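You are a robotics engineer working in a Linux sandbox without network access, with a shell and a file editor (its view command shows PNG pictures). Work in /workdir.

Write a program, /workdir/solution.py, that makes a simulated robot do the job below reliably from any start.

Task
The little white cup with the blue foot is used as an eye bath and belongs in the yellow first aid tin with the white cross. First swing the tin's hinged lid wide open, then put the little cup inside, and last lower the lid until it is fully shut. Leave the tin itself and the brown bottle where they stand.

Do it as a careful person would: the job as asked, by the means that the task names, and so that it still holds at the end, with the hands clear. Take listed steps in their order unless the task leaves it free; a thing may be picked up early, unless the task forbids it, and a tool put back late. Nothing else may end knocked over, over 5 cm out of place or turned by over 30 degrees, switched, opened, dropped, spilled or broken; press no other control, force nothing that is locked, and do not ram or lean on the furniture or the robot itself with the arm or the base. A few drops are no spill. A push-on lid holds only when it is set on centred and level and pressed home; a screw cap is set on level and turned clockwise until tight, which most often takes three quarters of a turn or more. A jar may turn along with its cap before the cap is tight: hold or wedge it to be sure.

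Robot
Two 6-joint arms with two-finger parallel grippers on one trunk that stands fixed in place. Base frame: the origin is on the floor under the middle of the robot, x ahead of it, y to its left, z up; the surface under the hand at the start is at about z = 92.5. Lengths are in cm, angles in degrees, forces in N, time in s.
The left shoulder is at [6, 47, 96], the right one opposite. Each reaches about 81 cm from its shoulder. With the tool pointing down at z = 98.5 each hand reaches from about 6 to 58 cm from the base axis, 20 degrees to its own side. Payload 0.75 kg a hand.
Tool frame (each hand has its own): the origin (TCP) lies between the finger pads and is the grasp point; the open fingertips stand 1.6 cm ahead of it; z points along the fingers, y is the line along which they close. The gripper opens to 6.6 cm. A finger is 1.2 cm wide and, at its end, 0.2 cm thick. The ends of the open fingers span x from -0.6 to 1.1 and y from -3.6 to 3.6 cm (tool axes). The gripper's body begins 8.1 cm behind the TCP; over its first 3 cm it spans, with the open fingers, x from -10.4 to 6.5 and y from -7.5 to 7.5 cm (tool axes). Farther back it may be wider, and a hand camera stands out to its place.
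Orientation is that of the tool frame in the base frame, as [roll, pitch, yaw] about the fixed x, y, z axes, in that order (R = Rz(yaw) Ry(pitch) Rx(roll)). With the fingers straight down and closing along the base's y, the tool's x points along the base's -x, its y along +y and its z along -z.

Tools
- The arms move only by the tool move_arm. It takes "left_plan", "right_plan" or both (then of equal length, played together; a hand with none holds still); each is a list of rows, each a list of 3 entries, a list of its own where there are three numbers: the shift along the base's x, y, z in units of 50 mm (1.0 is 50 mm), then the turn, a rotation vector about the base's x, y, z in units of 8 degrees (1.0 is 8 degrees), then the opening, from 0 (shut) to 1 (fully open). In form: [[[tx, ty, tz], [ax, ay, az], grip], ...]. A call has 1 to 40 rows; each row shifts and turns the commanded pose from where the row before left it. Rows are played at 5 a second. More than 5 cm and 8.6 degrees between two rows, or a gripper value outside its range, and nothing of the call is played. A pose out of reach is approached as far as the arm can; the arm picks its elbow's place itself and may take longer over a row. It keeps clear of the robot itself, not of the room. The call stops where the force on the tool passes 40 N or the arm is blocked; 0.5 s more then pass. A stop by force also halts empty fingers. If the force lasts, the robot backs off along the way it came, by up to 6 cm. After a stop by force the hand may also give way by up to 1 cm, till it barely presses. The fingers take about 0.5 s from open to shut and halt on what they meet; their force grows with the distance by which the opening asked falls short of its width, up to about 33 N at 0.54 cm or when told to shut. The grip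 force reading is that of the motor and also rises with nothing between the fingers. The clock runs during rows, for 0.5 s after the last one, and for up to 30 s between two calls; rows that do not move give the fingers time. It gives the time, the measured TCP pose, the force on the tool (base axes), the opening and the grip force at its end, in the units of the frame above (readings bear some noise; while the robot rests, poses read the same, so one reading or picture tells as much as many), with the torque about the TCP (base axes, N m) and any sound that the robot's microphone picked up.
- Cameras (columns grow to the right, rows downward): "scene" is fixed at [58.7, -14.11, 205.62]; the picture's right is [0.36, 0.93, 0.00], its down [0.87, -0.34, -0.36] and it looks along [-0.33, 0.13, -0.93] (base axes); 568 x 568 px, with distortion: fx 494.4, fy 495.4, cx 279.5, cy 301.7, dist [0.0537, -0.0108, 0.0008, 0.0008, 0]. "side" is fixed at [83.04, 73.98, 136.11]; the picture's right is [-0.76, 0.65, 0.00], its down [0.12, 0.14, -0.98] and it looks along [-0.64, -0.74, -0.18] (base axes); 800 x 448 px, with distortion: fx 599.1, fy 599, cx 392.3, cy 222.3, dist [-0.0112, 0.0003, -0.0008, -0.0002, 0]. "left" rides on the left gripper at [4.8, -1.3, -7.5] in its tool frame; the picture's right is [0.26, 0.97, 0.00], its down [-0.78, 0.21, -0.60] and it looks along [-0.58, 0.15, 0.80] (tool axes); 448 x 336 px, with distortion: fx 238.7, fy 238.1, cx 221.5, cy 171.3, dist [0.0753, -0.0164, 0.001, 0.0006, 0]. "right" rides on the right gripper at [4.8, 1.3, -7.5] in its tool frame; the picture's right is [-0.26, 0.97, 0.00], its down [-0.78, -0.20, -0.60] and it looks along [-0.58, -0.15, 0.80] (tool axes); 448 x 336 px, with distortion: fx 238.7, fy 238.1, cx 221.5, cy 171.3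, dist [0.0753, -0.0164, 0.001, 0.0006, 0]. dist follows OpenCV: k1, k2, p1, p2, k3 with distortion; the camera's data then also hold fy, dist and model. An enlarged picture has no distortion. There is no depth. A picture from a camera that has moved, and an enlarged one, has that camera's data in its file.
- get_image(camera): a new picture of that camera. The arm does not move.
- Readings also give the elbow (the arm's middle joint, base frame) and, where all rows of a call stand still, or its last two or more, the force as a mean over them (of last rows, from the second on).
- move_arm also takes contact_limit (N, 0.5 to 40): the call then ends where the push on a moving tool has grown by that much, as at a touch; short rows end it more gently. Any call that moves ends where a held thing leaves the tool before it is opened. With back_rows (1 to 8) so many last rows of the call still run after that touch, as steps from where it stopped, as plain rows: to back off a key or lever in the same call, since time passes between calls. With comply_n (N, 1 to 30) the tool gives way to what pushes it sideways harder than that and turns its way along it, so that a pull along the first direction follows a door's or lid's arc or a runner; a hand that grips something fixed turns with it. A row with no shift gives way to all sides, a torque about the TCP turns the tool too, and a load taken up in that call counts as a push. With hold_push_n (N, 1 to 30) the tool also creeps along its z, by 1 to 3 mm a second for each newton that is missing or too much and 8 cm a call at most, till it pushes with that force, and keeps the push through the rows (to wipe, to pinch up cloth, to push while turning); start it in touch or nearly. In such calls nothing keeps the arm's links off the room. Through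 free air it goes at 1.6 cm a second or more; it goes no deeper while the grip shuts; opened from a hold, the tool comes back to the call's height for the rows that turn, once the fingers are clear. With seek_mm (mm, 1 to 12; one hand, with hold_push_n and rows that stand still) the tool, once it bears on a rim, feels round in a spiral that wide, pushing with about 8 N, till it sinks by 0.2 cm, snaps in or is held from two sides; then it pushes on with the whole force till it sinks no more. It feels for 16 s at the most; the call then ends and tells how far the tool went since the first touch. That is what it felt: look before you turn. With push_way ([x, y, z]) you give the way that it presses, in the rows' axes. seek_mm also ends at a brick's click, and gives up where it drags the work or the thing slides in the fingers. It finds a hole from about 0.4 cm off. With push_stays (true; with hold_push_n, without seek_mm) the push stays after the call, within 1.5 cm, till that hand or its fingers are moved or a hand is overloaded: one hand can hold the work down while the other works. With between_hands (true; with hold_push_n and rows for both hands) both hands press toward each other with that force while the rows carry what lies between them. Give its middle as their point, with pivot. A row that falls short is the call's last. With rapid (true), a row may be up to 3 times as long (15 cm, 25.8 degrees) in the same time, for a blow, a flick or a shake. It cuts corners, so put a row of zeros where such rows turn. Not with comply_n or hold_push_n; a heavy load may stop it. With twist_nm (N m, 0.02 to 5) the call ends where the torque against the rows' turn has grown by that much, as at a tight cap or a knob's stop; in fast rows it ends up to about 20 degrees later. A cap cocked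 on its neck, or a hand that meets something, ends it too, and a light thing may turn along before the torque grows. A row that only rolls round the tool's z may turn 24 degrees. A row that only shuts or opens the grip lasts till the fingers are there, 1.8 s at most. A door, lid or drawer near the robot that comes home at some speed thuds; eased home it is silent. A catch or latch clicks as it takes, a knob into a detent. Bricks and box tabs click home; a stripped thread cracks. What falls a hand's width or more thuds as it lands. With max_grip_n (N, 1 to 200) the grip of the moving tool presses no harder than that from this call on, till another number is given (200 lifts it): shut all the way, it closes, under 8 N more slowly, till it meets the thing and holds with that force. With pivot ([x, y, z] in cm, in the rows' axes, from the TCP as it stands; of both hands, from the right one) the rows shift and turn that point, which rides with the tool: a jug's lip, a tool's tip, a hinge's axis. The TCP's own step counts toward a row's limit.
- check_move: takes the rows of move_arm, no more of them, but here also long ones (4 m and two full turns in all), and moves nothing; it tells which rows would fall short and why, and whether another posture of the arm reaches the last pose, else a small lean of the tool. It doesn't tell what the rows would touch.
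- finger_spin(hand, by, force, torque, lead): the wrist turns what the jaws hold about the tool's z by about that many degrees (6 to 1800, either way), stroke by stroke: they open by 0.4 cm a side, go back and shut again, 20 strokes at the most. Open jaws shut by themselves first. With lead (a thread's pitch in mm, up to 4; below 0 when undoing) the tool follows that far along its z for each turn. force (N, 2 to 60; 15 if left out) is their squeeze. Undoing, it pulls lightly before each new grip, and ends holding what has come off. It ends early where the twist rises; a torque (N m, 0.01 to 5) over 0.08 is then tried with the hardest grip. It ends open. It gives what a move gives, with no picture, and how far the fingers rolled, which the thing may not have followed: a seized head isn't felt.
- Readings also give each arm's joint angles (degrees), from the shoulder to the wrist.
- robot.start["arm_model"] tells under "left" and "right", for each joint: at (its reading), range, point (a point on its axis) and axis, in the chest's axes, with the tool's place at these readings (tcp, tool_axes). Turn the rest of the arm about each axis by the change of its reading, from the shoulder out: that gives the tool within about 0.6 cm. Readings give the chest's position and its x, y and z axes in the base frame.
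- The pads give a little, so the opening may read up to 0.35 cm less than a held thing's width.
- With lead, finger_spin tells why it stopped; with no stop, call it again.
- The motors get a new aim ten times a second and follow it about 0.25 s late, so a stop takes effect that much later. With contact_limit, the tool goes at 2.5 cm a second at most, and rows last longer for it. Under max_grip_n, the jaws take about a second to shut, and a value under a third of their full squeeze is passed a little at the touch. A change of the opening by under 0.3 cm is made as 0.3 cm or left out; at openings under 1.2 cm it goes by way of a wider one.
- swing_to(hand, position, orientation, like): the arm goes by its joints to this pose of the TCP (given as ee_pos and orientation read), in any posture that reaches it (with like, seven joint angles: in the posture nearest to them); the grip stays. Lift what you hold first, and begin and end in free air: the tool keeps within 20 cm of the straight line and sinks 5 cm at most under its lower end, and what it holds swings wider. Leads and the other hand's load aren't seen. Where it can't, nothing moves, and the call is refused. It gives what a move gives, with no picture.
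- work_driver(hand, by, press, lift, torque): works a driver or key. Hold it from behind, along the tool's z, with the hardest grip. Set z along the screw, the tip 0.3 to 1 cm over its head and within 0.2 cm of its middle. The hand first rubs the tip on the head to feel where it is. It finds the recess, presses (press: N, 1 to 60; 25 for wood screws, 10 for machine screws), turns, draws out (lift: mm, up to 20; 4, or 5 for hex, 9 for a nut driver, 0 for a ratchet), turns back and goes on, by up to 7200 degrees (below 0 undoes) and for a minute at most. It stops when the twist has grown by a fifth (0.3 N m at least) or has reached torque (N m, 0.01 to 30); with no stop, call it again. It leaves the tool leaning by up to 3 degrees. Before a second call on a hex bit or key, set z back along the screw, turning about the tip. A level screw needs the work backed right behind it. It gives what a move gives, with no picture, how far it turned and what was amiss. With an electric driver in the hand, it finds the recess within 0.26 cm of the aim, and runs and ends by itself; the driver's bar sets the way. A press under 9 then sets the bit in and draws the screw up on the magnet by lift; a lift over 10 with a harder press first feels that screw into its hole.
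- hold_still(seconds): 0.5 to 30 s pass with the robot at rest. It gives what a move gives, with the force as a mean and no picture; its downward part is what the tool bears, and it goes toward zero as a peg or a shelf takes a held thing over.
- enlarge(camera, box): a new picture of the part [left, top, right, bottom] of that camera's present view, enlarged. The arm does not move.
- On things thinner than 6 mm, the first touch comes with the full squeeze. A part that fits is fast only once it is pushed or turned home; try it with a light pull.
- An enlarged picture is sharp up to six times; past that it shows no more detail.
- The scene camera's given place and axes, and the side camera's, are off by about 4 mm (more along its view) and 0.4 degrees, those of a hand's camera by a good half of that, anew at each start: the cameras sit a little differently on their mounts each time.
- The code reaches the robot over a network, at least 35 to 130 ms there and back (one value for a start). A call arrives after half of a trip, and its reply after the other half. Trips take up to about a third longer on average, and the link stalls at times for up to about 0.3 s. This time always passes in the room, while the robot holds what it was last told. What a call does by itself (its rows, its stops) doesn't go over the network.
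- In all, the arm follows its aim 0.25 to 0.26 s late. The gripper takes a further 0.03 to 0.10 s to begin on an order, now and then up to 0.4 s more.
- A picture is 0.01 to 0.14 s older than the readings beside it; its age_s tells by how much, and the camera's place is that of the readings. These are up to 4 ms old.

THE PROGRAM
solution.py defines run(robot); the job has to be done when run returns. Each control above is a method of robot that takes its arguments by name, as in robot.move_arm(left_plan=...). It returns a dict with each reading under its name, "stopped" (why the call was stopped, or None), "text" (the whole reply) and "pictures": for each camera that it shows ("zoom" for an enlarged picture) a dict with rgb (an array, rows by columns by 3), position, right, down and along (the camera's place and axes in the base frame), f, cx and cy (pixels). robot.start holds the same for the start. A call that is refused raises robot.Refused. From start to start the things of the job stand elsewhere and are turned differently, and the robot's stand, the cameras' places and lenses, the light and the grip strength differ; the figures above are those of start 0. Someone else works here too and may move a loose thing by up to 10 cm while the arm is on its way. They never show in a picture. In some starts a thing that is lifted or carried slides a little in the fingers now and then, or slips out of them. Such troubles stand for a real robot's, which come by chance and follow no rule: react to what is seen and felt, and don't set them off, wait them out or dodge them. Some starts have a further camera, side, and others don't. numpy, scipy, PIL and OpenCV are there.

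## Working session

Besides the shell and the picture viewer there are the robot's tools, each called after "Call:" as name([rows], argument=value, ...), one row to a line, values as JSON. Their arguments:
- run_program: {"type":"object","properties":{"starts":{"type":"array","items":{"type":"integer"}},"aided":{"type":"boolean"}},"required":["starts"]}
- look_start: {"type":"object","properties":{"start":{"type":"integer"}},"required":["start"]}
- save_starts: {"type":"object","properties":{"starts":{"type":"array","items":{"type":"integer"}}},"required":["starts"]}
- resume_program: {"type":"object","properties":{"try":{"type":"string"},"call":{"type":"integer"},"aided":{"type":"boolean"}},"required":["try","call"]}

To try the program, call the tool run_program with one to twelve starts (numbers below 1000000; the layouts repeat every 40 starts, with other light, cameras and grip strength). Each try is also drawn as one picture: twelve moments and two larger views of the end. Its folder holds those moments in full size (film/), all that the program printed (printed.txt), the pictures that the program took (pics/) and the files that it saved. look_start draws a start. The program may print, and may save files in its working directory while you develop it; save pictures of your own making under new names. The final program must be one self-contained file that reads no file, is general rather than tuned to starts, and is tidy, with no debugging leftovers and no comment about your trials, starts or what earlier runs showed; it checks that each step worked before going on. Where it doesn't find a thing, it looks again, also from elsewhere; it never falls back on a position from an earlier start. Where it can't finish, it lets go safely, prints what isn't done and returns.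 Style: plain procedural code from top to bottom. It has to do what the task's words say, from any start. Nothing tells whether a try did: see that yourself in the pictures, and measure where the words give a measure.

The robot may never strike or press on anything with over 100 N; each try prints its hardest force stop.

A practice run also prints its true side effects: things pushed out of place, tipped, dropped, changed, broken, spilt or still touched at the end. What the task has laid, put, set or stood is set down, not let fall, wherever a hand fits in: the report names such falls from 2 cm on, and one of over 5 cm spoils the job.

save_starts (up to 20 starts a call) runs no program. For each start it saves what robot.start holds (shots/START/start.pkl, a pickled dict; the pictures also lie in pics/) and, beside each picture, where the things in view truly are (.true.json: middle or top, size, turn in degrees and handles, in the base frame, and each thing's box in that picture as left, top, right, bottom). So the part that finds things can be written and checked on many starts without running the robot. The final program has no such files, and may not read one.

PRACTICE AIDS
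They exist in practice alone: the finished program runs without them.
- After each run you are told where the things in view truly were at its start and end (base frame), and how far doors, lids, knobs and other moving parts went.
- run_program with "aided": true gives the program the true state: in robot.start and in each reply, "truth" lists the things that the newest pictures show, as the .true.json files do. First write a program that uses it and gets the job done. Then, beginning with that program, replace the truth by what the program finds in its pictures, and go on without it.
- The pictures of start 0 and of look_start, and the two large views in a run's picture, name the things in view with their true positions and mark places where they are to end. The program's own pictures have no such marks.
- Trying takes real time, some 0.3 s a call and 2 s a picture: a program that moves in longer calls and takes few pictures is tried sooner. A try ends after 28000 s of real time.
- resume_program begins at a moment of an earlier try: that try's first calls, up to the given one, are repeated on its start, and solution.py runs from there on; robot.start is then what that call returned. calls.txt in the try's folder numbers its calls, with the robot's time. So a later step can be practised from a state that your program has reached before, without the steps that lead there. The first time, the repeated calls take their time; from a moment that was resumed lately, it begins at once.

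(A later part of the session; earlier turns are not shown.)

```bash
cd /workdir; cat parts/c_see.py parts/d_find.py
```

```text
# ---------------------------------------------------------------- pictures

def pixels(view, points):
    """Where points show in a view, and how far ahead of the camera they lie."""
    seen = (points - view["place"]) @ view["axes"].T
    return seen[..., :2] / np.maximum(seen[..., 2:], 0.05) * view["focal"] + view["centre"], seen[..., 2]


def rays(view, spots):
    flat = (np.asarray(spots, float) - view["centre"]) / view["focal"]
    return np.concatenate([flat, np.ones(flat.shape[:-1] + (1,))], axis=-1) @ view["axes"]


def sample(image, spots, outside=0.0):
    """An image's values at an array of pixel positions."""
    flat = spots.reshape(-1, 2)
    padded = np.zeros((-(-len(flat) // 1024) * 1024 or 1024, 2), np.float32)
    padded[:len(flat)] = np.clip(flat, -9999, 9999)
    values = cv2.remap(image, padded.reshape(-1, 1024, 2), None, cv2.INTER_LINEAR, borderValue=outside)
    return values.ravel()[:len(flat)].reshape(spots.shape[:-1])


def hull(view, part):
    """Numbers of the vertices that outline a convex part in a view, and all its vertices' pixels."""
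    spots, depth = pixels(view, part)
    ahead = np.flatnonzero(depth > 1.0)
    if len(ahead) < 3:
        return ahead[:0], spots
    return ahead[cv2.convexHull(spots[ahead].astype(np.float32), returnPoints=False).ravel()], spots


def silhouette(view, parts, grow=0):
    """Mask of what convex parts cover in a view, widened by some pixels."""
    mask = np.zeros(view["light"].shape, np.uint8)
    for part in parts:
        corners, spots = hull(view, part)
        if len(corners):
            cv2.fillConvexPoly(mask, np.round(spots[corners] * 8).astype(np.int32), 1, shift=3)
    if grow:
        mask = cv2.dilate(mask, cv2.getStructuringElement(cv2.MORPH_ELLIPSE, (2 * grow + 1, 2 * grow + 1)))
    return mask.astype(np.float32)


def make_view(picture):
    """A picture freed of distortion, with its camera and the colour measures that tell things apart."""
    focal = np.array([picture["f"], picture.get("fy", picture["f"])])
    centre = np.array([picture["cx"], picture["cy"]])
    rgb = np.asarray(picture["rgb"], np.float32)
    shown = np.ones(rgb.shape[:2], np.float32)
    if picture.get("dist") is not None:
        lens = np.array([[focal[0], 0, centre[0]], [0, focal[1], centre[1]], [0, 0, 1]])
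        rgb, shown = (cv2.undistort(image, lens, np.asarray(picture["dist"], float)) for image in (rgb, shown))
    red, green, blue = cv2.split(rgb)
    bleached = np.maximum(green - blue - 1.5 * (red - green), 0)
    return {"place": np.array(picture["position"], float), "focal": focal, "centre": centre, "doubt": 0.1,
            "axes": np.array([picture["right"], picture["down"], picture["along"]], float),
            "light": np.log(rgb.max(axis=2) + 12),
            "yellow": np.clip((green - blue + bleached) / (red + 12), 0.15, 0.75),
            "pale": np.minimum(blue / (red + 12), 0.9),
            "blue": (blue - red) / (blue + red + 24),
            "warm": (red - blue) / (red + 12),
            "hidden": (shown < 0.99).astype(np.float32)}


def outline(view, parts):
    """Samples along the outline of a union of convex parts.

    Gives for each the numbers of the two vertices it lies between, its share of the way and its outward normal.
    """
    covered = silhouette(view, parts)
    found, first = [], 0
    for part in parts:
        corners, spots = hull(view, part)
        if len(corners) >= 3:
            start, end = corners, np.roll(corners, -1)
            edges = spots[end] - spots[start]
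            way = np.r_[0, np.cumsum(length(edges))]
            at = np.arange(1.0, way[-1], 4.0)
            k = np.searchsorted(way, at) - 1
            share = (at - way[k]) / (way[k + 1] - way[k])
            normal = np.c_[edges[k, 1], -edges[k, 0]] / length(edges[k])[:, None]
            free = sample(covered, spots[start[k]] + share[:, None] * edges[k] + 3 * normal, 1.0) < 0.5
            found.append(np.c_[first + start[k], first + end[k], share, normal][free])
        first += len(part)
    found = np.vstack(found) if found else np.zeros((0, 5))
    return found[:, 0].astype(int), found[:, 1].astype(int), found[:, 2:3], found[:, 3:]


def edge_offsets(measure, hidden, spots, normals, span):
    """How far along each normal the measure steps down, how sharply, and whether the spot can be seen."""
    steps = np.arange(-span - 3, span + 4)
    line = spots[:, None] + steps[:, None] * normals[:, None]
    values, covered = sample(measure, line), sample(hidden, line, 1.0) > 0.01
    n = 2 * span + 1
    drop = sum(w * (values[:, 3 - k:3 - k + n] - values[:, 3 + k:3 + k + n]) for k, w in ((1, 0.4), (2, 0.4), (3, 0.2)))
    drop[covered[:, :n] | covered[:, 6:]] = 0.0
    best = np.argmax(drop * np.exp(-0.5 * (steps[3:-3] / span) ** 2), axis=1).clip(1, n - 2)
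    before, peak, after = (drop[np.arange(len(spots)), best + k] for k in (-1, 0, 1))
    between = np.clip(0.5 * (after - before) / np.maximum(2 * peak - before - after, 1e-3), -1, 1)
    return best - span + between, peak, ~(covered[:, span] | covered[:, span + 6])


def fit_outlines(view, model, guess, doubt, spans):
    """Fit a model's outlines to a view, with a guess of its numbers and the doubt in each.

    model(numbers) gives layers: (convex parts, a measure that is higher on them than around them, what hides them).
    The search narrows through the spans (pixels). Gives the numbers, the share of the visible outline that
    lies on an edge, the count of those samples and the numbers' covariance.
    """
    guess, doubt = np.asarray(guess, float), np.asarray(doubt, float)
    numbers = guess.copy()
    for span in spans:
        layers = model(numbers)
        nudged = [model(numbers + 0.001 * step) for step in np.diag(doubt)]
        slopes, offsets, sharpness, visible = [], [], [], []
        for k, (parts, measure, hidden) in enumerate(layers):
            start, end, share, normals = outline(view, parts)
            corners = [pixels(view, np.vstack(other[k][0]))[0] for other in [layers] + nudged]
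            spots, *moved = [c[start] * (1 - share) + c[end] * share for c in corners]
            slopes.append(np.stack([np.sum((m - spots) * normals, axis=1) / 0.001 for m in moved], axis=1))
            for values, found in zip((offsets, sharpness, visible), edge_offsets(measure, hidden, spots, normals, span)):
                values.append(found)
        slopes, offsets, sharpness, visible = (np.concatenate(v) for v in (slopes, offsets, sharpness, visible))
        trust = visible * np.clip((sharpness - 0.05) / 0.15, 0, 1)
        away, step = (numbers - guess) / doubt, np.zeros(len(guess))
        for scale in (1.0, 0.5, 0.25, 0.2):
            noise = max(scale * span, 0.8)
            weight = trust / (1 + ((offsets - slopes @ step) / noise) ** 2) ** 2 / (6 * noise ** 2)
            knowledge = slopes.T @ (slopes * weight[:, None]) + np.eye(len(guess))
            step = np.linalg.solve(knowledge, slopes.T @ (weight * offsets) - away)
        numbers = numbers + step * doubt
    count = np.sum((trust > 0.3) & (np.abs(offsets - slopes @ step) < 1.5))
    return numbers, count / max(visible.sum(), 1), count, np.linalg.inv(knowledge) * np.outer(doubt, doubt)


# ---------------------------------------------------------------- finding things

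def hide_robot(view, reading, own=None):
    """Mark what the arms cover in a view; own names the hand that carries the camera."""
    for hand in HANDS:
        place, axes = pose_of(reading, hand)
        gap = reading[hand + "_gripper_width"]
        fingers = [finger_shape(side, gap, depths) @ axes.T + place
                   for side in (1, -1) for depths in ((1.6, -2.3), (-2.3, -4.5, -7.2))]
        scale = view["focal"][0] / max(length(place - view["place"]), 1.0)
        mask = silhouette(view, fingers, 5 if hand == own else int(min(1.2 * scale, 30)) + 1)
        if hand != own:
            balls = arm_balls(hand, place, axes)
            for spot, depth, radius in zip(*pixels(view, balls[:, :3]), balls[:, 3]):
                if depth > 10:
                    cv2.circle(mask, spot.astype(int).tolist(), int((radius + 1.2) * view["focal"][0] / depth), 1.0, -1)
        view["hidden"] = np.maximum(view["hidden"], mask)


def search_spans(view, point, reach):
    """Narrowing spans in pixels for a thing at a point that may be off by reach cm."""
    widest = np.clip(reach * view["focal"][0] / length(point - view["place"]), 6, 45)
    return [int(span) for span in np.geomspace(widest, 3, 6)] + [3]


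def counter_spots(step):
    return grid(np.arange(22, 76, step), np.arange(-50, 45, step), [COUNTER])


def best_spots(spots, scores, least, count):
    """The best-scoring spots that lie apart from each other, with their scores."""
    chosen = []
    while len(chosen) < count and scores.max() > least:
        chosen.append((spots[scores.argmax()], scores.max()))
        scores = np.where(length(spots - chosen[-1][0]) < 5, -np.inf, scores)
    return chosen


def ring(radius, count):
    around = np.linspace(0, 2 * np.pi, count, endpoint=False)
    return radius * np.c_[np.cos(around), np.sin(around)]


def shown_share(view, spots):
    return 1 - sample(view["hidden"], spots, 1.0).mean(axis=-1)


def shown_values(view, measure, spots):
    """A measure at pixel positions, with the mean of the visible ones in place of the hidden ones."""
    shown = sample(view["hidden"], spots, 1.0) < 0.01
    values = sample(view[measure], spots)
    mean = (values * shown).sum(axis=-1, keepdims=True) / np.maximum(shown.sum(axis=-1, keepdims=True), 1)
    return np.where(shown, values, mean)


def in_and_around(view, parts):
    """Masks of what shows of convex parts, and of a band around them."""
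    shown, inside = view["hidden"] == 0, silhouette(view, parts) > 0
    band = silhouette(view, parts, int(0.2 * np.sqrt(inside.sum())) + 3) > 0
    return inside & shown, band & shown & ~inside


def is_wood(view):
    return (view["yellow"] > 0.17) & (view["yellow"] < 0.4) & (view["pale"] > 0.2) & (view["pale"] < 0.55)


def bottle_parts(bottle):
    return [part + [bottle[0], bottle[1], COUNTER] for part in BOTTLE_SHAPE]


def tin_parts(tin, lid):
    return [from_tin(tin, BODY_SHAPE), from_tin(tin, swung(LID_SHAPE, lid))]


def as_read(parts, error, place):
    """Where parts seem to be for a camera whose reading is off by the error: a turn about the place, and a shift."""
    spin = turn_by(error[:3])
    return [(part + error[3:6] - place) @ spin + place for part in parts]


def find_tin(view, lid):
    """The tin as (x, y, yaw) from the largest yellow patch; with a shut lid its front may be either long side."""
    mask = cv2.morphologyEx(((view["yellow"] > 0.4) & (view["hidden"] == 0)).astype(np.uint8),
                            cv2.MORPH_OPEN, np.ones((3, 3), np.uint8))
    _, _, stats, centres = cv2.connectedComponentsWithStats(mask)
    for k in 1 + np.argsort(-stats[1:, cv2.CC_STAT_AREA])[:3]:
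        ray = rays(view, centres[k])
        distance = (COUNTER + 12 - view["place"][2]) / min(ray[2], -1e-3)
        middle = view["place"] + distance * ray
        area = stats[k, cv2.CC_STAT_AREA] * (distance / view["focal"][0]) ** 2
        if not (15 < middle[0] < 85 and abs(middle[1]) < 55 and 60 < area < 1200):
            continue

        def model(n):
            return [(as_read(tin_parts(n[:3], lid), np.r_[n[3:], 0, 0, 0], view["place"]), view["yellow"], view["hidden"])]
        fits = [fit_outlines(view, model, [middle[0], middle[1], yaw, 0, 0, 0], [5, 5, 25] + 3 * [view["doubt"]],
                             search_spans(view, middle, 6)) for yaw in range(0, 360 if lid > 5 else 180, 30)]
        numbers, share, count, _ = max(fits, key=lambda fit: fit[2])
        if share > 0.45 and count > 20:
            return numbers[:3]
    return None


def cross_side(view, tin, bottle):
    """1 if the view shows that the cross is on the tin's +x side, -1 if on the other, 0 if it doesn't tell."""
    camera = into_tin(tin, view["place"])
    side = np.sign(camera[0])
    face = grid([BODY[1, 0]], np.arange(-9.0, 9.1, 0.5), np.arange(1.5, 13.0, 0.5))
    lean = (abs(camera[0]) - face[:, 0]) / np.maximum(camera[2] - face[:, 2], 1.0)
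    face = face[lean * (BODY[1, 2] - face[:, 2]) > LID[1, 0] - BODY[1, 0] + 0.1]
    if not len(face):
        return 0
    across, along = np.abs(face[:, 1]), np.abs(face[:, 2] - CROSS_HEIGHT)
    inset = np.maximum(np.minimum(across, along) - CROSS_BAR, np.maximum(across, along) - CROSS_ARM)
    spots = pixels(view, from_tin(tin, face * [side, 1, 1]))[0]
    hidden = view["hidden"] if bottle is None else np.maximum(view["hidden"], silhouette(view, bottle_parts(bottle), 4))
    shown = sample(hidden, spots, 1.0) < 0.01
    on, off = shown & (inset < -0.5), shown & (inset > 1.0)
    if min(on.sum(), off.sum()) < 30 or np.linalg.eigvalsh(np.cov(spots[on].T))[0] < 2.0:
        return 0
    yellow, light = sample(view["yellow"], spots), sample(view["light"], spots)
    if np.mean(yellow[off] > 0.45) < 0.6:
        return 0
    if np.mean(yellow[on] > 0.45) > 0.9:
        return -int(side)
    white = (yellow[on] < 0.3) & (light[on] > np.median(light[off]) - 0.3)
    return int(side) if white.mean() > 0.5 else 0


def find_bottle(view):
    """The bottle's (x, y), by its dark shoulder and cap; the counter shows through its body."""
    spots = counter_spots(0.8)
    (shoulder, depth), (cap, _) = pixels(view, spots + 12.0 * UP), pixels(view, spots + 16.5 * UP)
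    scale = (view["focal"][0] / np.maximum(depth, 5.0))[:, None, None]
    inner = np.concatenate([shoulder[:, None] + scale * ring(2.2, 10), cap[:, None] + scale * ring(0.9, 5)], axis=1)
    outer = shoulder[:, None] + scale * ring(4.3, 16)
    scores = np.percentile(shown_values(view, "light", outer), 35, axis=1) - shown_values(view, "light", inner).mean(axis=1)
    on_wood = sample(is_wood(view).astype(np.float32), outer).mean(axis=1) > 0.25
    scores[~on_wood | (shown_share(view, inner) < 0.5) | (depth < 5)] = 0
    best = (0.45, None)
    for spot, _ in best_spots(spots, scores, 0.3, 8):
        bottle, share, _, _ = fit_outlines(view, lambda xy: [(bottle_parts(xy)[1:], -0.4 * view["light"], view["hidden"])],
                                           spot[:2], [1.5, 1.5], search_spans(view, spot, 1.5))
        inside, around = in_and_around(view, bottle_parts(bottle)[1:])
        if inside.sum() > 40 and around.any():
            darker = np.median(view["light"][around]) - np.percentile(view["light"][inside], 70)
            merit = min(darker, 0.6) * is_wood(view)[around].mean() + 0.4 * share
            if merit > best[0]:
                best = (merit, bottle)
    return best[1]


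def cup_frame(cup):
    """The foot's middle and the axes of a cup at (x, y, heading, lean); lean is 0 when it stands.

    x and y are those of the bowl's middle, and a lying cup's mouth points along the heading.
    """
    axes = turn("z", cup[2]) @ turn("y", cup[3])
    lowest = min((part @ axes[2]).min() for part in CUP_SHAPE)
    return np.r_[cup[:2] - BOWL_HEIGHT * axes[:2, 2], COUNTER - lowest], axes


def bowl_middle(cup):
    foot, axes = cup_frame(cup)
    return foot + BOWL_HEIGHT * axes[:, 2]


def cup_parts(foot, axes):
    return [part @ axes.T + foot for part in CUP_SHAPE]


def cup_likeness(view, parts):
    """How well the colours in and around these parts suit a white bowl with a blue foot."""
    inside, around = in_and_around(view, parts)
    bowl = inside & (silhouette(view, parts[:1]) > 0)
    if bowl.sum() < 20 or not around.any():
        return 0.0
    pale = np.clip((view["pale"] - np.percentile(view["pale"][around], 30)) / 0.3, 0, 1)
    blue = view["blue"] > 0.12
    overlap = pale[inside].sum() / (inside.sum() + pale[around].sum())
    colour = (np.sum(blue & inside & ~bowl) - 2 * np.sum(blue & (bowl | around))) / bowl.sum()
    return (overlap + colour) * min(1.0, 0.4 + is_wood(view)[around].mean())


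def find_cup(view, near=None, within=100.0):
    """The cup on the counter as (x, y, heading, lean): a pale, bright disc of its size on the wood."""
    spots = counter_spots(0.6)
    if near is not None:
        spots = spots[length(spots[:, :2] - near[:2]) < within]
    centre, depth = pixels(view, spots + 3.3 * UP)
    scale = (view["focal"][0] / np.maximum(depth, 5.0))[:, None, None]
    inner = centre[:, None] + scale * np.vstack([ring(0.7, 4), ring(1.6, 8)])
    rim, outer = (centre[:, None] + scale * ring(radius, 16) for radius in (2.0, 3.8))
    around = shown_values(view, "pale", outer)
    scores = shown_values(view, "pale", inner).mean(axis=1) - np.percentile(around, (50, 75), axis=1).mean(axis=0)
    bright = shown_values(view, "light", rim).max(axis=1) > np.median(shown_values(view, "light", outer), axis=1) - 0.45
    scores[~bright | (np.percentile(around, 25, axis=1) > 0.55) | (depth < 5)
           | (shown_share(view, inner) < 0.6) | (shown_share(view, outer) < 0.4)] = 0
    best = (0.6, None)
    for spot, _ in best_spots(spots, scores, 0.17, 3):
        for heading, lean in [(0, 0)] + [(heading, LYING) for heading in range(0, 360, 45)]:
            def model(n):
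                return [(cup_parts(*cup_frame(np.r_[n, lean])), view["pale"], view["hidden"])]
            cup, share, _, _ = fit_outlines(view, model, [spot[0], spot[1], heading], [1.5, 1.5, 25],
                                            search_spans(view, spot, 1.5)[::2])
            cup = np.r_[cup, lean]
            merit = cup_likeness(view, cup_parts(*cup_frame(cup))) + (0.0 if lean else 0.08)
            if share > 0.3 and merit > best[0]:
                best = (merit, cup)
    return best[1]


def bare_counter(view, things):
    """A map (1 cm cells from MAP_CORNER) of where the view shows bare wood, or the things that stand on it."""
    cells = grid(np.arange(MAP_SIZE[0]), np.arange(MAP_SIZE[1]), [0]) + np.r_[MAP_CORNER, COUNTER]
    spots = pixels(view, cells)[0]
    covered = sample(silhouette(view, things, 4), spots) > 0.5
    shown = sample(view["hidden"], spots, 1.0) < 0.01
    beside = shown & ~covered & (sample(silhouette(view, things, 16), spots) > 0.5)
    wood = shown.copy()
    for measure, leeway in (("pale", 0.13), ("yellow", 0.09)):
        values = sample(cv2.blur(view[measure], (3, 3)), spots)
        wood &= np.abs(values - np.median(values[beside])) < leeway
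    # A wall shelf may hide the back of the counter from a camera that looks down from over there.
    wood &= (cells[:, 0] < BACK_OF_COUNTER) | (cells[:, 0] + view["place"][0] < 2 * BACK_OF_COUNTER + 10)
    square = np.ones((3, 3), np.uint8)
    bare = cv2.morphologyEx((wood | covered).reshape(MAP_SIZE).astype(np.uint8), cv2.MORPH_CLOSE, square)
    return cv2.morphologyEx(bare, cv2.MORPH_OPEN, np.ones((9, 9), np.uint8))


def counter_maps(bare):
    """The distance of each cell from what may stand at the back of the counter, and spots with free wood around."""
    x, y = np.indices(MAP_SIZE) + MAP_CORNER[:, None, None]
    clutter = (bare == 0) & (x >= BACK_OF_COUNTER) & (y <= y[bare > 0].max(initial=0.0))
    apart, inside, free = (cv2.distanceTransform(mask.astype(np.uint8), cv2.DIST_L2, 5) for mask in (~clutter, clutter, bare))
    spots = (free > 7) & (x % 5 == 0) & (y % 6 == 0) & (x < BACK_OF_COUNTER) & (np.abs(y) < 25)
    return {"clutter": apart - inside, "free spots": np.c_[x[spots], y[spots], np.full(spots.sum(), COUNTER)]}
```

```bash
cd /workdir; cat parts/e_plan.py parts/f_move.py
```

```text
# ---------------------------------------------------------------- choosing poses and paths

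def cylinder_distance(points, aside, top):
    """Distance from an upright thing, given the distance beside it and the height of its top."""
    above = points[..., 2] - top
    return np.hypot(np.maximum(aside, 0), np.maximum(above, 0)) + np.minimum(np.maximum(aside, above), 0)


def clearance(room, balls, lid):
    """The least distance of balls from the counter and the things on it, and from its cluttered back."""
    centres = balls[..., :3]
    distances = [centres[..., 2] - COUNTER]
    if room["tin"] is not None:
        local = into_tin(room["tin"], centres)
        distances += [np.maximum(box_distance(local, BODY), -box_distance(local, HOLLOW)),
                      box_distance(swung(local, -np.asarray(lid)[..., None]), LID)]
    for name, radius, height in (("bottle", BOTTLE_RADIUS + 0.5, BOTTLE_HEIGHT), ("cup", CUP_RADIUS + 1, CUP_HEIGHT)):
        if room[name] is not None:
            distances.append(cylinder_distance(centres, length(centres[..., :2] - room[name][:2]) - radius, COUNTER + height))
    aside = sample(room["clutter"], (centres[..., :2] - MAP_CORNER)[..., ::-1], 20.0)
    return ((np.min(distances, axis=0) - balls[..., 3]).min(axis=-1),
            (cylinder_distance(centres, aside, APPLIANCE_TOP) - balls[..., 3]).min(axis=-1))


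def tightness(margin, wanted):
    """No cost for the wanted margin or more, and a steeply rising one for less."""
    return np.maximum(wanted / np.maximum(margin, 0.1) - 1, 0) + 20 * np.maximum(0.1 - margin, 0)


def pose_risks(room, hand, places, axes, lid, tips, tip_room):
    """For poses of the TCP, a cost for the nearness of the arm's limits and of things to the arm and its tips."""
    arm, arm_back = clearance(room, arm_balls(hand, places, axes), lid)
    tip, tip_back = clearance(room, placed(tips, places, axes), lid)
    return (tightness(joints_for(hand, places, axes)[1], 3.5) + tightness(arm, 3.0) + tightness(tip, tip_room)
            + 0.5 * np.maximum(3.0 - np.minimum(arm_back, tip_back), 0))


def path_risks(room, hand, places, axes, lid, tips, tip_room):
    """The worst risk along each of many short paths; infinite for those that the arm can't follow."""
    axes = np.broadcast_to(axes, places.shape + (3,))
    joints, slack = joints_for(hand, places, axes)
    able = np.flatnonzero((slack.min(axis=1) > 0.2) & (np.abs(np.diff(joints, axis=1)).max(axis=(1, 2)) < 70))
    risks = np.full(len(places), np.inf)
    for first in range(0, len(able), 300):
        some = able[first:first + 300]
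        risks[some] = pose_risks(room, hand, places[some], axes[some], lid, tips, tip_room).max(axis=1)
    return risks


def plan_travel(room, hand, start, goal, tips):
    """Poses from one set of joint angles to another, raised on the way as far as the things in between need."""
    paths = []
    for early, shoulder, elbow, level in grid((0, 0.15, 0.33), (0, -5, -10, -17, -26), (-10, 0, 10, 20), (0, 1)):
        detour = np.array([0, shoulder, elbow, 0, -level * (shoulder + elbow), 0])
        first, second = (np.clip(start + share * (goal - start) + detour, JOINT_LOW + 4, JOINT_HIGH - 4)
                         for share in (early, 1 - early))
        paths.append(np.vstack([between(start, first, 8), between(first, second, 24), between(second, goal, 8)]))
    places, axes = tool_pose(hand, np.array(paths))
    risks = pose_risks(room, hand, places, axes, room["lid"], tips, 3.0)
    best = np.argmin(risks.max(axis=1) + 3 * risks.mean(axis=1) + 0.02 * length(np.diff(places, axis=1)).sum(axis=1))
    if risks[best].max() > max(TOO_RISKY, risks[best, 0] + 1, risks[best, -1] + 1):
        raise Unfinished("there is no free way for the " + hand + " arm")
    return list(zip(places[best], axes[best]))


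def cheapest(options, what):
    """The rest of the option with the least cost, which comes first in each."""
    cost, *rest = min(options, key=lambda option: option[0])
    DBG.append(cost)
    if cost > TOO_RISKY:
        raise Unfinished("no arm can safely reach " + what)
    return rest


def plan_look(room, cameras, point, toward, distance):
    """A hand and its pose for a look at a point from about that direction and distance."""
    axes = aim(*grid(np.arange(-120, 121, 15), np.arange(0, 91, 15), np.arange(-180, 180, 45)).T)
    options = []
    for hand, (mount, along) in cameras.items():
        places = point - axes @ (mount + distance * along)
        costs = (path_risks(room, hand, np.stack([places, places - UP], axis=1), axes[:, None], room["lid"],
                            finger_balls(FULL_GAP), 5.0) + 10 * (1 + axes @ along @ toward))
        best = costs.argmin()
        options.append((costs[best], hand, places[best], axes[best]))
    return cheapest(options, "a place to look from")


def fingertip(side):
    return np.array([FINGER[0, 1:3].mean(), side * FULL_GAP / 2, FINGER[0, 0]])


def lifting_path(tin, axes, across):
    """The way of a fingertip up the front wall, under the lip, round the hinge and away, with the lid's angles."""
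    wall = BODY[1, 0]
    climb = [[wall + 2.0, across, 12.0], [wall + 1.5, across, 10.5], [wall + 0.7, across, 11.5], [wall, across, 13.2]]
    angles = np.r_[0.0, 7.0, 14.0, np.linspace(24, WIDE_OPEN, 9)]
    radii = np.interp(angles, (0, 14, 34), (wall - HINGE[0], wall - HINGE[0] - 0.2, 9.7))
    arc = swung(HINGE + np.c_[radii, np.full(len(radii), across), np.zeros(len(radii))], angles)
    points = from_tin(tin, np.vstack([climb, arc, arc[-1] + [2.5, 0.0, 0.0]]))
    back = np.r_[5.5, 1.0, np.zeros(len(points) - 3), 4.0]
    return points - back[:, None] * axes[..., None, :, 2], np.r_[np.zeros(len(climb)), angles, WIDE_OPEN]


def lifting_tip(tin, axes, side):
    """The corner of the lower fingertip (tool frame) that is nearest to the tin's front wall."""
    toward_wall = np.sign(-axes[..., 0] @ turn("z", tin[2])[:, 0])
    return fingertip(side) + toward_wall[..., None] * [np.diff(FINGER[0, 1:3])[0] / 2, 0.0, 0.0]


def plan_opening(room, cameras):
    """The hand, its axes, the side of its lower finger and the place along the lip for lifting the lid."""
    tin, options = room["tin"], []
    slant, pitch, lean = grid(np.arange(-80, 81, 10), (0, 8, 16, 24, 32), (-15, 0, 15)).T
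    for hand, side, across in itertools.product(HANDS, (1, -1), (-10.5, -9.0, -6.0, -3.0, 0.0, 3.0, 6.0, 9.0, 10.5)):
        axes = aim(tin[2] + 180 + slant, pitch, lean - 90 * side)
        tips = lifting_tip(tin, axes, side)
        path, lids = lifting_path(tin, axes, across)
        some = [0, 1, 3, 6, 8, 10, 12, 14, -2, -1]
        places = path[:, some] - apply(axes, tips)[:, None]
        camera_out = apply(axes, cameras[hand][0] - tips) @ turn("z", tin[2])[:, 0]
        costs = (path_risks(room, hand, places, axes[:, None], lids[some], finger_balls(FULL_GAP, side), 0.7)
                 + (slant / 70) ** 4 + ((pitch - 8) / 18) ** 2 + (lean / 30) ** 2 + (across / 11) ** 6
                 + 0.5 * np.maximum(6 - camera_out, 0))
        options.append((costs.min(), hand, axes[costs.argmin()], side, across))
    return cheapest(options, "the lip of the lid")


def shutting_path(room, hold, side, across, steps):
    """Places and axes that bring a fingertip behind the lid, lower it and rise again, with the lid's angles.

    A hold is a heading, a pitch and a roll; a flat hand gets steeper as the lid comes down.
    """
    lids = np.r_[room["lid"], room["lid"], np.linspace(room["lid"], 0, steps), 0.0]
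    pitch = hold[..., 1:2] + np.maximum(45 - hold[..., 1:2], 0) * (1 - lids / room["lid"])
    axes = aim(hold[..., :1], pitch, hold[..., 2:])
    points = np.tile([HINGE[0] + 9.3, across, LID[1, 2]], (len(lids), 1))
    points[[0, 1, -1]] += [[1.5, 0.0, 2.0], [0.0, 0.0, 1.6], [0.0, 0.0, 2.0]]
    back = np.r_[4.0, np.zeros(steps + 1), 4.0]
    return from_tin(room["tin"], swung(points, lids)) - axes @ fingertip(side) - back[:, None] * axes[..., 2], axes, lids


def plan_shutting(room):
    """The hand, its hold, the side of the pushing finger and the place along the lid for lowering it."""
    options = []
    holds = grid(np.arange(-135, 136, 15), np.arange(5, 86, 10), np.arange(-180, 180, 30))
    for hand, side, across in itertools.product(HANDS, (1, -1), (-10.0, -5.0, 0.0, 5.0, 10.0)):
        costs = (path_risks(room, hand, *shutting_path(room, holds, side, across, 4), finger_balls(FULL_GAP, side), 1.0)
                 + 0.3 * (across / 10) ** 2 + 0.3 * (holds[:, 2] / 180) ** 2 + 0.5 * (1 - holds[:, 1] / 90) ** 2)
        options.append((costs.min(), hand, holds[costs.argmin()], side, across))
    return cheapest(options, "the back of the lid")


HOLDS = grid(np.arange(-180, 180, 10), np.arange(40, 91, 7.14), (-15, 0, 15, 165, 180, 195))
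HOLD_AXES = aim(*HOLDS.T)


def pick_risks(room, hand, point):
    """The risk of each hold for coming to a cup whose bowl is at the point, and for rising from there."""
    grasp = point - HOLD_AXES @ GRIP_POINT
    back = HOLD_AXES[..., 2]
    places = np.stack([grasp - 7 * back, grasp - 3 * back, grasp, grasp + 5 * UP], axis=1)
    return (path_risks(dict(room, cup=None), hand, places, HOLD_AXES[:, None], room["lid"], finger_balls(FULL_GAP), 1.2)
            + 15 * HOLD_AXES[:, 2, 1] ** 2 + 1.5 * (1 + HOLD_AXES[:, 2, 2]))


def lowering_path(point, hold, raised):
    """Places and axes from above the tin down to where the bowl is at the point; up there the hand is flatter."""
    heights = np.array([9.0, 6.0, 3.0, 0.0])
    axes = aim(hold[..., :1], hold[..., 1:2] - raised * heights / heights[0], hold[..., 2:])
    return point + heights[:, None] * UP - axes @ GRIP_POINT, axes


def seats(height, lying):
    """Where the bowl may come to rest (tin frame): over a roll, or for a lying cup over the groove between two."""
    return ((ROLL_TOPS[1:] + ROLL_TOPS[:-1]) / 2 if lying else ROLL_TOPS) + height * UP


def put_risks(room, hand, places_in_tin):
    """The least risk of each hold for setting the cup into the tin, with its seat and how far it is raised."""
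    ways = [(seat + [shift, 0, 0], raised) for seat in places_in_tin for shift in (0.0, 0.6) for raised in (0.0, 15.0)]
    risks = np.array([path_risks(dict(room, cup=None), hand, *lowering_path(from_tin(room["tin"], seat), HOLDS, raised),
                                 room["lid"], finger_balls(LOOSE_GAP), 1.5) + abs(seat[0]) + raised / 50
                      for seat, raised in ways])
    return risks.min(axis=0), [ways[k] for k in risks.argmin(axis=0)]


def tilt_costs(ups):
    """The cost of the cup's tilt in each hold, when it stood level in a hand whose up was this (tool frame)."""
    tilt = np.degrees(np.arccos(np.clip(ups @ HOLD_AXES[:, 2].T, -1, 1)))
    return np.where(tilt < 16, (tilt / 9) ** 2, np.inf)


def plan_carrying(room):
    """The hand and axes to pick the cup with, and a spot to leave it at for the other hand, if that is needed."""
    cup = room["cup"]
    bowl, cup_axes = bowl_middle(cup), cup_frame(cup)[1]
    height = bowl[2] - COUNTER
    tilts = tilt_costs(HOLD_AXES[:, 2])
    crooked = 100 * (HOLD_AXES[..., 1] @ cup_axes[:, 2]) ** 2 if cup[3] else 0.0
    picks = {hand: pick_risks(room, hand, bowl) + crooked for hand in HANDS}
    puts = {hand: (tilts + put_risks(room, hand, seats(height, cup[3]))[0]).min(axis=1) for hand in HANDS}
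    options = [(np.min(picks[hand] + puts[hand]), hand, HOLD_AXES[np.argmin(picks[hand] + puts[hand])], None) for hand in HANDS]
    if min(option[0] for option in options) > RELAY_COST:
        for spot in room["free spots"]:
            if box_distance(into_tin(room["tin"], spot), BODY) > 6 and length(spot[:2] - bowl[:2]) > 6:
                there = {hand: pick_risks(room, hand, spot + height * UP) for hand in HANDS}
                onward = min(np.min(there[hand] + puts[hand]) for hand in HANDS)
                for hand in HANDS:
                    costs = picks[hand] + (tilts + there[hand]).min(axis=1)
                    options.append((costs.min() + onward + RELAY_COST, hand, HOLD_AXES[costs.argmin()], spot))
    return cheapest(options, "the cup and the tin")


# ---------------------------------------------------------------- moving

def command(rig, hand, poses, rest=0):
    """Lead the tool through poses, counted from where it is read, so that each call also takes up the arm's sag."""
    place, axes = pose_of(rig["reading"], hand)
    grip, rows = rig["gaps"][hand] / FULL_GAP, []
    for next_place, next_axes in poses:
        shift, spin = next_place - place, turn_between(axes, next_axes)
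        count = int(max(length(shift) / 3.5, length(spin) / 7.5)) + 1
        rows += [[(shift / count / 5).tolist(), (spin / count / 8).tolist(), grip]] * count
        place, axes = next_place, next_axes
    rows += [[[0.0] * 3, [0.0] * 3, grip]] * rest
    for first in range(0, len(rows), 40):
        rig["reading"] = rig["robot"].move_arm(**{hand + "_plan": rows[first:first + 40]})
        if rig["reading"]["stopped"]:
            raise Unfinished(f"the {hand} arm was stopped ({rig['reading']['stopped']})")


def off_by(rig, hand, place, axes):
    """How far the tool is read from a pose, with five degrees counted as a centimetre."""
    now_place, now_axes = pose_of(rig["reading"], hand)
    return np.hypot(length(place - now_place), length(turn_between(now_axes, axes)) / 5)


def settle(rig, hand, place, axes, tolerance, tries=5):
    """Go to a pose and correct until the reading is within the tolerance."""
    for _ in range(tries):
        command(rig, hand, [(place, axes)])
        if off_by(rig, hand, place, axes) < tolerance:
            break


def creep(rig, hand, poses, step, tolerance):
    """Go through poses in short steps, catching up at each of them."""
    place, axes = pose_of(rig["reading"], hand)
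    for next_place, next_axes in poses:
        shift, spin = next_place - place, turn_between(axes, next_axes)
        count = int(max(length(shift), length(spin) / 5) / step) + 1
        for share in np.arange(1, count + 1) / count:
            settle(rig, hand, place + share * shift, turn_by(share * spin) @ axes, tolerance)
        place, axes = next_place, next_axes


def set_gap(rig, hand, gap):
    rig["gaps"][hand] = gap
    command(rig, hand, [], rest=4)
    return rig["reading"][hand + "_gripper_width"]


def travel(rig, room, hand, place, axes):
    """Go to a pose in free air on a way that keeps clear of everything."""
    tips = finger_balls(rig["gaps"][hand])
    if rig["gaps"][hand] == 0:
        tips = np.vstack([finger_balls(2 * CUP_RADIUS), np.r_[GRIP_POINT + rig["held"], 3.2]])
    for _ in range(3):
        start, goal = (joints_for(hand, *pose)[0] for pose in (pose_of(rig["reading"], hand), (place, axes)))
        poses = plan_travel(room, hand, start, goal, tips)
        way = np.cumsum([0] + [length(b[0] - a[0]) / 2 + length(turn_between(a[1], b[1])) / 5 for a, b in zip(poses, poses[1:])])
        command(rig, hand, [poses[k] for k in np.flatnonzero(np.diff(way // 1)) + 1] + [(place, axes)], rest=1)
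        if off_by(rig, hand, place, axes) < 4:
            return settle(rig, hand, place, axes, 0.6, 3)
    raise Unfinished(f"the {hand} arm doesn't get where it should")


def park(rig, room, hand):
    """Take a hand back to where it began, out of the cameras' way."""
    place, axes = pose_of(rig["robot"].start, hand)
    if off_by(rig, hand, place, axes) > 3:
        travel(rig, room, hand, place, axes)
```

```bash
cd /workdir; cat parts/g_look.py parts/h_job.py dev_tail.py
```

```text
# ---------------------------------------------------------------- looking

def camera_mount(start, hand):
    """A hand camera's place and line of sight in the tool frame."""
    place, axes = pose_of(start, hand)
    picture = start["pictures"][hand]
    return (picture["position"] - place) @ axes, picture["along"] @ axes


def mount_error(start, hand):
    """How far off (tool frame) a hand camera sees its own open fingertips."""
    place, axes = pose_of(start, hand)
    view = make_view(start["pictures"][hand])
    view.update(place=(view["place"] - place) @ axes, axes=view["axes"] @ axes)
    hidden = np.maximum(view["hidden"], silhouette(view, [finger_shape(side, FULL_GAP, (-1.8, -4.5, -7.0)) for side in (1, -1)], 6))
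    offset, share, _, _ = fit_outlines(
        view, lambda n: [([finger_shape(side, FULL_GAP, (1.6, -2.3)) + n for side in (1, -1)], -view["light"], hidden)],
        np.zeros(3), [0.3] * 3, (16, 12, 8, 5, 3, 3))
    return offset if share > 0.5 else np.zeros(3)


def look(rig, camera):
    view = make_view(rig["robot"].get_image(camera=camera)["pictures"][camera])
    if camera in HANDS:
        view["place"] -= pose_of(rig["reading"], camera)[1] @ rig["mount errors"][camera]
        view["doubt"] = 4.0
    hide_robot(view, rig["reading"], camera)
    return view


def look_closer(rig, camera, view, parts):
    """An enlarged view of these parts from a fixed camera, or the view itself if they are out of it."""
    spots = pixels(view, np.vstack(parts))[0]
    size = np.array(view["light"].shape[::-1])
    low, high = np.clip([spots.min(axis=0) - 25, spots.max(axis=0) + 25], 0, size).astype(int).tolist()
    if min(high[0] - low[0], high[1] - low[1]) < 40:
        return view
    view = make_view(rig["robot"].enlarge(camera=camera, box=low + high)["pictures"]["zoom"])
    hide_robot(view, rig["reading"])
    return view


def look_from(rig, room, point, toward, distance):
    """Bring a hand camera to look at a point from about that direction."""
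    hand, place, axes = plan_look(room, rig["cameras"], point, toward / length(toward), distance)
    park(rig, room, other(hand))
    travel(rig, room, hand, place, axes)
    return hand


def other(hand):
    return HANDS[1 - HANDS.index(hand)]


def wrist_of(rig, hand):
    place, axes = pose_of(rig["reading"], hand)
    return place - WRIST_TO_TCP * axes[:, 2]


def corrected(places, axes, error):
    """The readings at which a hand that is off by the error (about its wrist) truly has these poses."""
    axes = np.broadcast_to(axes, places.shape + (3,))
    read_axes = turn_by(-error[:3]) @ axes
    return list(zip(places + error[3:6] + WRIST_TO_TCP * (read_axes - axes)[..., 2], read_axes))


def sight_tin(rig, room, hand, error=None, lid_doubt=0.01):
    """Fit the tin in a hand camera's view: the hand's error against it, the lid's angle and the view put right.

    Without an earlier error to go by, the fit is begun from several turns of the hand.
    """
    view, tin = look(rig, hand), room["tin"]
    place = wrist_of(rig, hand)
    camera = into_tin(tin, view["place"])
    plain = -view["yellow"]

    def model(numbers):
        layers = [(as_read(tin_parts(tin, numbers[6]), numbers, place), view["yellow"], view["hidden"])]
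        if camera[0] > BODY[1, 0] + 2:
            layers.append((as_read([from_tin(tin, bar) for bar in CROSS_SHAPE], numbers, place), plain, view["hidden"]))
        return layers

    if error is None:
        guesses = [np.r_[spin, np.zeros(3)] for spin in np.vstack([np.zeros(3), 4.5 * np.eye(3), -4.5 * np.eye(3)])]
        doubt, spans = [3.5, 3.5, 3.5, 1.2, 1.2, 1.0], (40, 28, 18, 12, 8, 5, 3, 3)
    else:
        guesses, doubt, spans = [error], [1, 1, 1, 0.4, 0.4, 0.4], (20, 12, 8, 5, 3, 3)
    lids = [room["lid"]] if lid_doubt < 5 else [room["lid"], max(room["lid"] - 1.5 * lid_doubt, 0.0)]
    fits = [fit_outlines(view, model, np.r_[guess, lid], doubt + [min(lid_doubt, 5)], spans) for guess in guesses for lid in lids]
    numbers, share, count, _ = max(fits, key=lambda fit: fit[2])
    SHOW(view, model, numbers, share, count, _, "tin")
    if share < 0.4 or count < 25:
        raise Unfinished("the hand camera doesn't show the tin where it was seen")
    spin = turn_by(numbers[:3])
    view.update(place=place + spin @ (view["place"] - place) - numbers[3:6], axes=view["axes"] @ spin.T)
    return numbers[:6], numbers[6], view


def sight_cup(rig, room, hand, error=None):
    """Fit the cup in a hand camera's view and give the hand's error against it, or None if it isn't there."""
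    view, cup = look(rig, hand), room["cup"]
    place = wrist_of(rig, hand)
    if error is None:
        seen = find_cup(view, cup, 5.0)
        if seen is None or seen[3] != cup[3]:
            return None
        error = np.r_[np.zeros(3), seen[:2] - cup[:2], 0.0]
        doubt, spans = [4, 4, 4, 1.5, 1.5, 1.5], (16, 12, 8, 5, 3, 3)
    else:
        doubt, spans = [2, 2, 2, 0.6, 0.6, 0.6], (24, 16, 10, 6, 3, 3)

    def model(numbers):
        return [(as_read(cup_parts(*cup_frame(cup)), numbers, place), view["pale"], view["hidden"])]

    error, share, count, _ = fit_outlines(view, model, error, doubt, spans)
    SHOW(view, model, error, share, count, _, "cup")
    return error if share > 0.5 and count > 20 else None


# ---------------------------------------------------------------- the job

def survey(rig, room):
    """Look the counter over with the scene camera."""
    view = look(rig, "scene")
    tin = find_tin(view, room["lid"])
    room["tin"] = tin
    room["bottle"], room["cup"] = find_bottle(view), find_cup(view)
    things = tin_parts(tin, 0) + (bottle_parts(room["bottle"]) if room["bottle"] is not None else []) + cup_parts(*cup_frame(room["cup"]))
    room.update(counter_maps(bare_counter(view, things)))
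    side = cross_side(look_closer(rig, "scene", view, tin_parts(tin, 0)), tin, room["bottle"])
    print("scene side", side)
    if not side:
        toward = turn("z", tin[2])[:, 0]
        toward = toward * np.sign(toward @ (SHOULDER["left"] - from_tin(tin, [0, 0, 0])))
        hand = look_from(rig, room, from_tin(tin, [0, 0, 9]), toward + 0.9 * UP, 32)
        side = cross_side(sight_tin(rig, room, hand)[2], tin, room["bottle"])
        print("hand side", side)
    room["tin"] = tin + [0, 0, 90 - 90 * side]


def open_lid(rig, room):
    hand, axes, side, across = plan_opening(room, rig["cameras"])
    tip = lifting_tip(room["tin"], axes, side)
    path, lids = lifting_path(room["tin"], axes, across)
    places = path - axes @ tip
    park(rig, room, other(hand))
    travel(rig, room, hand, places[0], axes)
    error, _, _ = sight_tin(rig, room, hand)
    creep(rig, hand, corrected(places, axes, error)[1:2], 2.5, 0.6)
    error, _, _ = sight_tin(rig, room, hand, error)
    creep(rig, hand, corrected(places, axes, error)[2:3], 0.5, 0.25)
    error, _, _ = sight_tin(rig, room, hand, error)
    poses = corrected(places, axes, error)
    creep(rig, hand, poses[3:7], 0.5, 0.2)
    _, room["lid"], _ = sight_tin(rig, dict(room, lid=lids[6]), hand, error, 10)
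    if room["lid"] < 6:
        raise Unfinished("missed")
    creep(rig, hand, poses[7:-1], 1.2, 0.5)
    creep(rig, hand, poses[-1:], 2.5, 1.0)
    room["lid"] = WIDE_OPEN
    _, room["lid"], _ = sight_tin(rig, room, hand, error, 5)
    return hand


def pick_cup(rig, room, hand, axes):
    bowl = bowl_middle(room["cup"])
    grasp = bowl - axes @ GRIP_POINT
    places = np.array([grasp - 7 * axes[:, 2], grasp - 3.5 * axes[:, 2], grasp, grasp + 5 * UP])
    park(rig, room, other(hand))
    travel(rig, room, hand, places[0], axes)
    error = sight_cup(rig, room, hand)
    creep(rig, hand, corrected(places, axes, error)[1:2], 2.0, 0.4)
    error = sight_cup(rig, room, hand, error)
    if error is None:
        creep(rig, hand, [(places[0], axes)], 2.5, 1.0)
        park(rig, room, hand)
        room["cup"] = find_cup(look(rig, "scene"))
        return pick_cup(rig, room, *plan_carrying(room)[:2])
    poses = corrected(places, axes, error)
    creep(rig, hand, poses[2:3], 1.0, 0.25)
    sight_cup(rig, room, hand, error)
    print("width", set_gap(rig, hand, 0.0))
    rig["held"] = -1.7 * axes[2]
    room["cup"] = None
    creep(rig, hand, poses[3:], 2.5, 1.0)
    look(rig, hand)
    return hand, axes


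def put_cup(rig, room, hand, axes):
    risks, ways = put_risks(room, hand, seats(BOWL_HEIGHT, 0))
    best = np.argmin(risks + tilt_costs(axes[2]))
    seat, raised = ways[best]
    places, axes = lowering_path(from_tin(room["tin"], seat), HOLDS[best], raised)
    travel(rig, room, hand, places[0], axes[0])
    error, _, _ = sight_tin(rig, room, hand, None, 3)
    creep(rig, hand, corrected(places, axes, error)[:2], 1.5, 0.4)
    error, _, _ = sight_tin(rig, room, hand, error, 3)
    poses = corrected(places, axes, error)
    creep(rig, hand, poses[2:], 1.0, 0.3)
    look(rig, hand)
    set_gap(rig, hand, LOOSE_GAP)
    look(rig, hand)
    creep(rig, hand, poses[-2::-1], 1.0, 0.4)
    set_gap(rig, hand, FULL_GAP)
    look(rig, hand)


def shut_lid(rig, room):
    hand, hold, side, across = plan_shutting(room)
    places, axes, lids = shutting_path(room, hold, side, across, 12)
    park(rig, room, other(hand))
    travel(rig, room, hand, places[0], axes[0])
    error, _, _ = sight_tin(rig, room, hand, None, 3)
    poses = corrected(places, axes, error)
    creep(rig, hand, poses[:-1], 1.5, 0.5)
    for k in range(3):
        place, axes = pose_of(rig["reading"], hand)
        command(rig, hand, [(place - 0.4 * UP, axes)])
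    creep(rig, hand, poses[-1:], 2.5, 1.0)
    room["lid"] = 0.0
    sight_tin(rig, room, hand, error, 3)
    park(rig, room, hand)


def run(robot):
    start = robot.start
    rig = {"robot": robot, "reading": start, "gaps": dict.fromkeys(HANDS, FULL_GAP),
           "cameras": {hand: camera_mount(start, hand) for hand in HANDS},
           "mount errors": {hand: mount_error(start, hand) for hand in HANDS}}
    room = {"tin": None, "lid": 0.0, "cup": None, "bottle": None}
    survey(rig, room)
    open_lid(rig, room)
    hand, axes, spot = plan_carrying(room)
    hand, axes = pick_cup(rig, room, hand, axes)
    put_cup(rig, room, hand, axes)
    shut_lid(rig, room)


# ======================= development logging (not in the final program)
import functools, pickle, traceback
np.set_printoptions(suppress=True, precision=2, linewidth=200)
DBG = []
LOG = {"n": 0, "truth": {}, "moves": [], "fits": []}
_make_view = make_view
def make_view(picture):
    view = _make_view(picture); view["pic"] = picture
    return view
def SHOW(view, model, numbers, share, count, cov, name):
    pic = view["pic"]; rgb = pic["rgb"]
    if pic.get("dist") is not None:
        rgb = cv2.undistort(rgb, np.array([[pic["f"], 0, pic["cx"]], [0, pic["fy"], pic["cy"]], [0, 0, 1]]), np.array(pic["dist"]))
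    im = np.ascontiguousarray(rgb[:, :, ::-1])
    for parts, m, h in model(numbers):
        a, b, t, n = outline(view, parts); c = pixels(view, np.vstack(parts))[0]; sp = c[a] * (1 - t) + c[b] * t
        o, pk, vis = edge_offsets(m, h, sp, n, 4)
        for p, oo, k, v in zip(sp, o, pk, vis):
            if np.abs(p).max() < 2000:
                col = (128, 128, 128) if not v else (0, 255, 0) if abs(oo) < 1.5 and k > .095 else (255, 0, 255)
                cv2.circle(im, tuple((p * 8).astype(int).tolist()), 8, col, -1, cv2.LINE_AA, 3)
    LOG["n"] += 1
    cv2.imwrite(f"fit{LOG['n']:02d}_{name}.png", im)
    print(f"  FIT {LOG['n']} {name} {np.asarray(numbers)} share {share:.2f} n {count} sd {np.sqrt(np.diag(cov))}")
class _Robot:
    def __init__(self, robot): self.r = robot; self.start = robot.start; self.Refused = robot.Refused
    def __getattr__(self, name):
        def call(**kw):
            out = getattr(self.r, name)(**kw)
            for t in out.get("truth") or []:
                key = t["name"]
                if "lid" in key: val = (round(t["now"] / 20) * 20 if 16 < t["now"] < 90 else t["now"],)
                elif key in ("egg cup", "first aid tin", "medicine bottle"): val = (*t["centre"], t.get("tilt"), t["yaw"] if "tin" in key else 0)
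                else: continue
                if LOG["truth"].get(key) != val: print("    TRUE", key, val); LOG["truth"][key] = val
            if name == "move_arm":
                LOG["moves"].append((kw, {k: v for k, v in out.items() if k not in ("pictures", "truth")}))
                extra = [l for l in out["text"].split("\n") if l and not l.startswith(("time", "left_", "right_", "chest", "left joints allow", "right joints allow"))]
                if extra or out["stopped"]: print("    NOTE", out["time"], out["stopped"], " / ".join(extra)[:300])
            if name in ("get_image", "enlarge"):
                LOG["fits"].append({k: v for k, v in out.items() if k != "text"})
            LOG["time"] = out.get("time")
            return out
        return call
def _trace(name):
    f = globals()[name]
    def g(*a, **k):
        n0 = len(LOG["moves"])
        try: out = f(*a, **k)
        except Unfinished as e:
            print(f"{name} RAISED {e} t={LOG.get('time')}"); raise
        txt = f"cost {DBG[-1]:.1f} " if name.startswith("plan_") else ""
        if name.startswith("plan_"): txt += " ".join(_hpr(o) if np.shape(o) == (3, 3) else str(o)[:60] for o in out)
        if name == "creep": txt = f"off {off_by(a[0], a[1], *a[2][-1]):.2f} at {a[2][-1][0]}"
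        if name == "travel": txt = f"off {off_by(a[0], a[2], a[3], a[4]):.2f} at {a[3]}"
        print(f"{name} t={LOG.get('time')} calls {len(LOG['moves']) - n0} {txt}")
        return out
    globals()[name] = g
def _hpr(A):
    z = A[:, 2]; h = np.degrees(np.arctan2(z[1], z[0])); p = np.degrees(np.arcsin(-z[2]))
    M = aim(h, p, 0).T @ A
    return f"hpr({h:.0f},{p:.0f},{np.degrees(np.arctan2(M[1, 0], M[0, 0])):.0f})"
for _n in list(globals()):
    if _n in "creep travel survey open_lid pick_cup put_cup shut_lid set_down".split() or _n.startswith("plan_") and _n != "plan_travel": _trace(_n)
_run = run
def run(robot):
    try: _run(_Robot(robot))
    except Exception: print(traceback.format_exc()[-900:])
    pickle.dump({k: LOG[k] for k in ("moves", "fits")}, open("log.pkl", "wb"))
```

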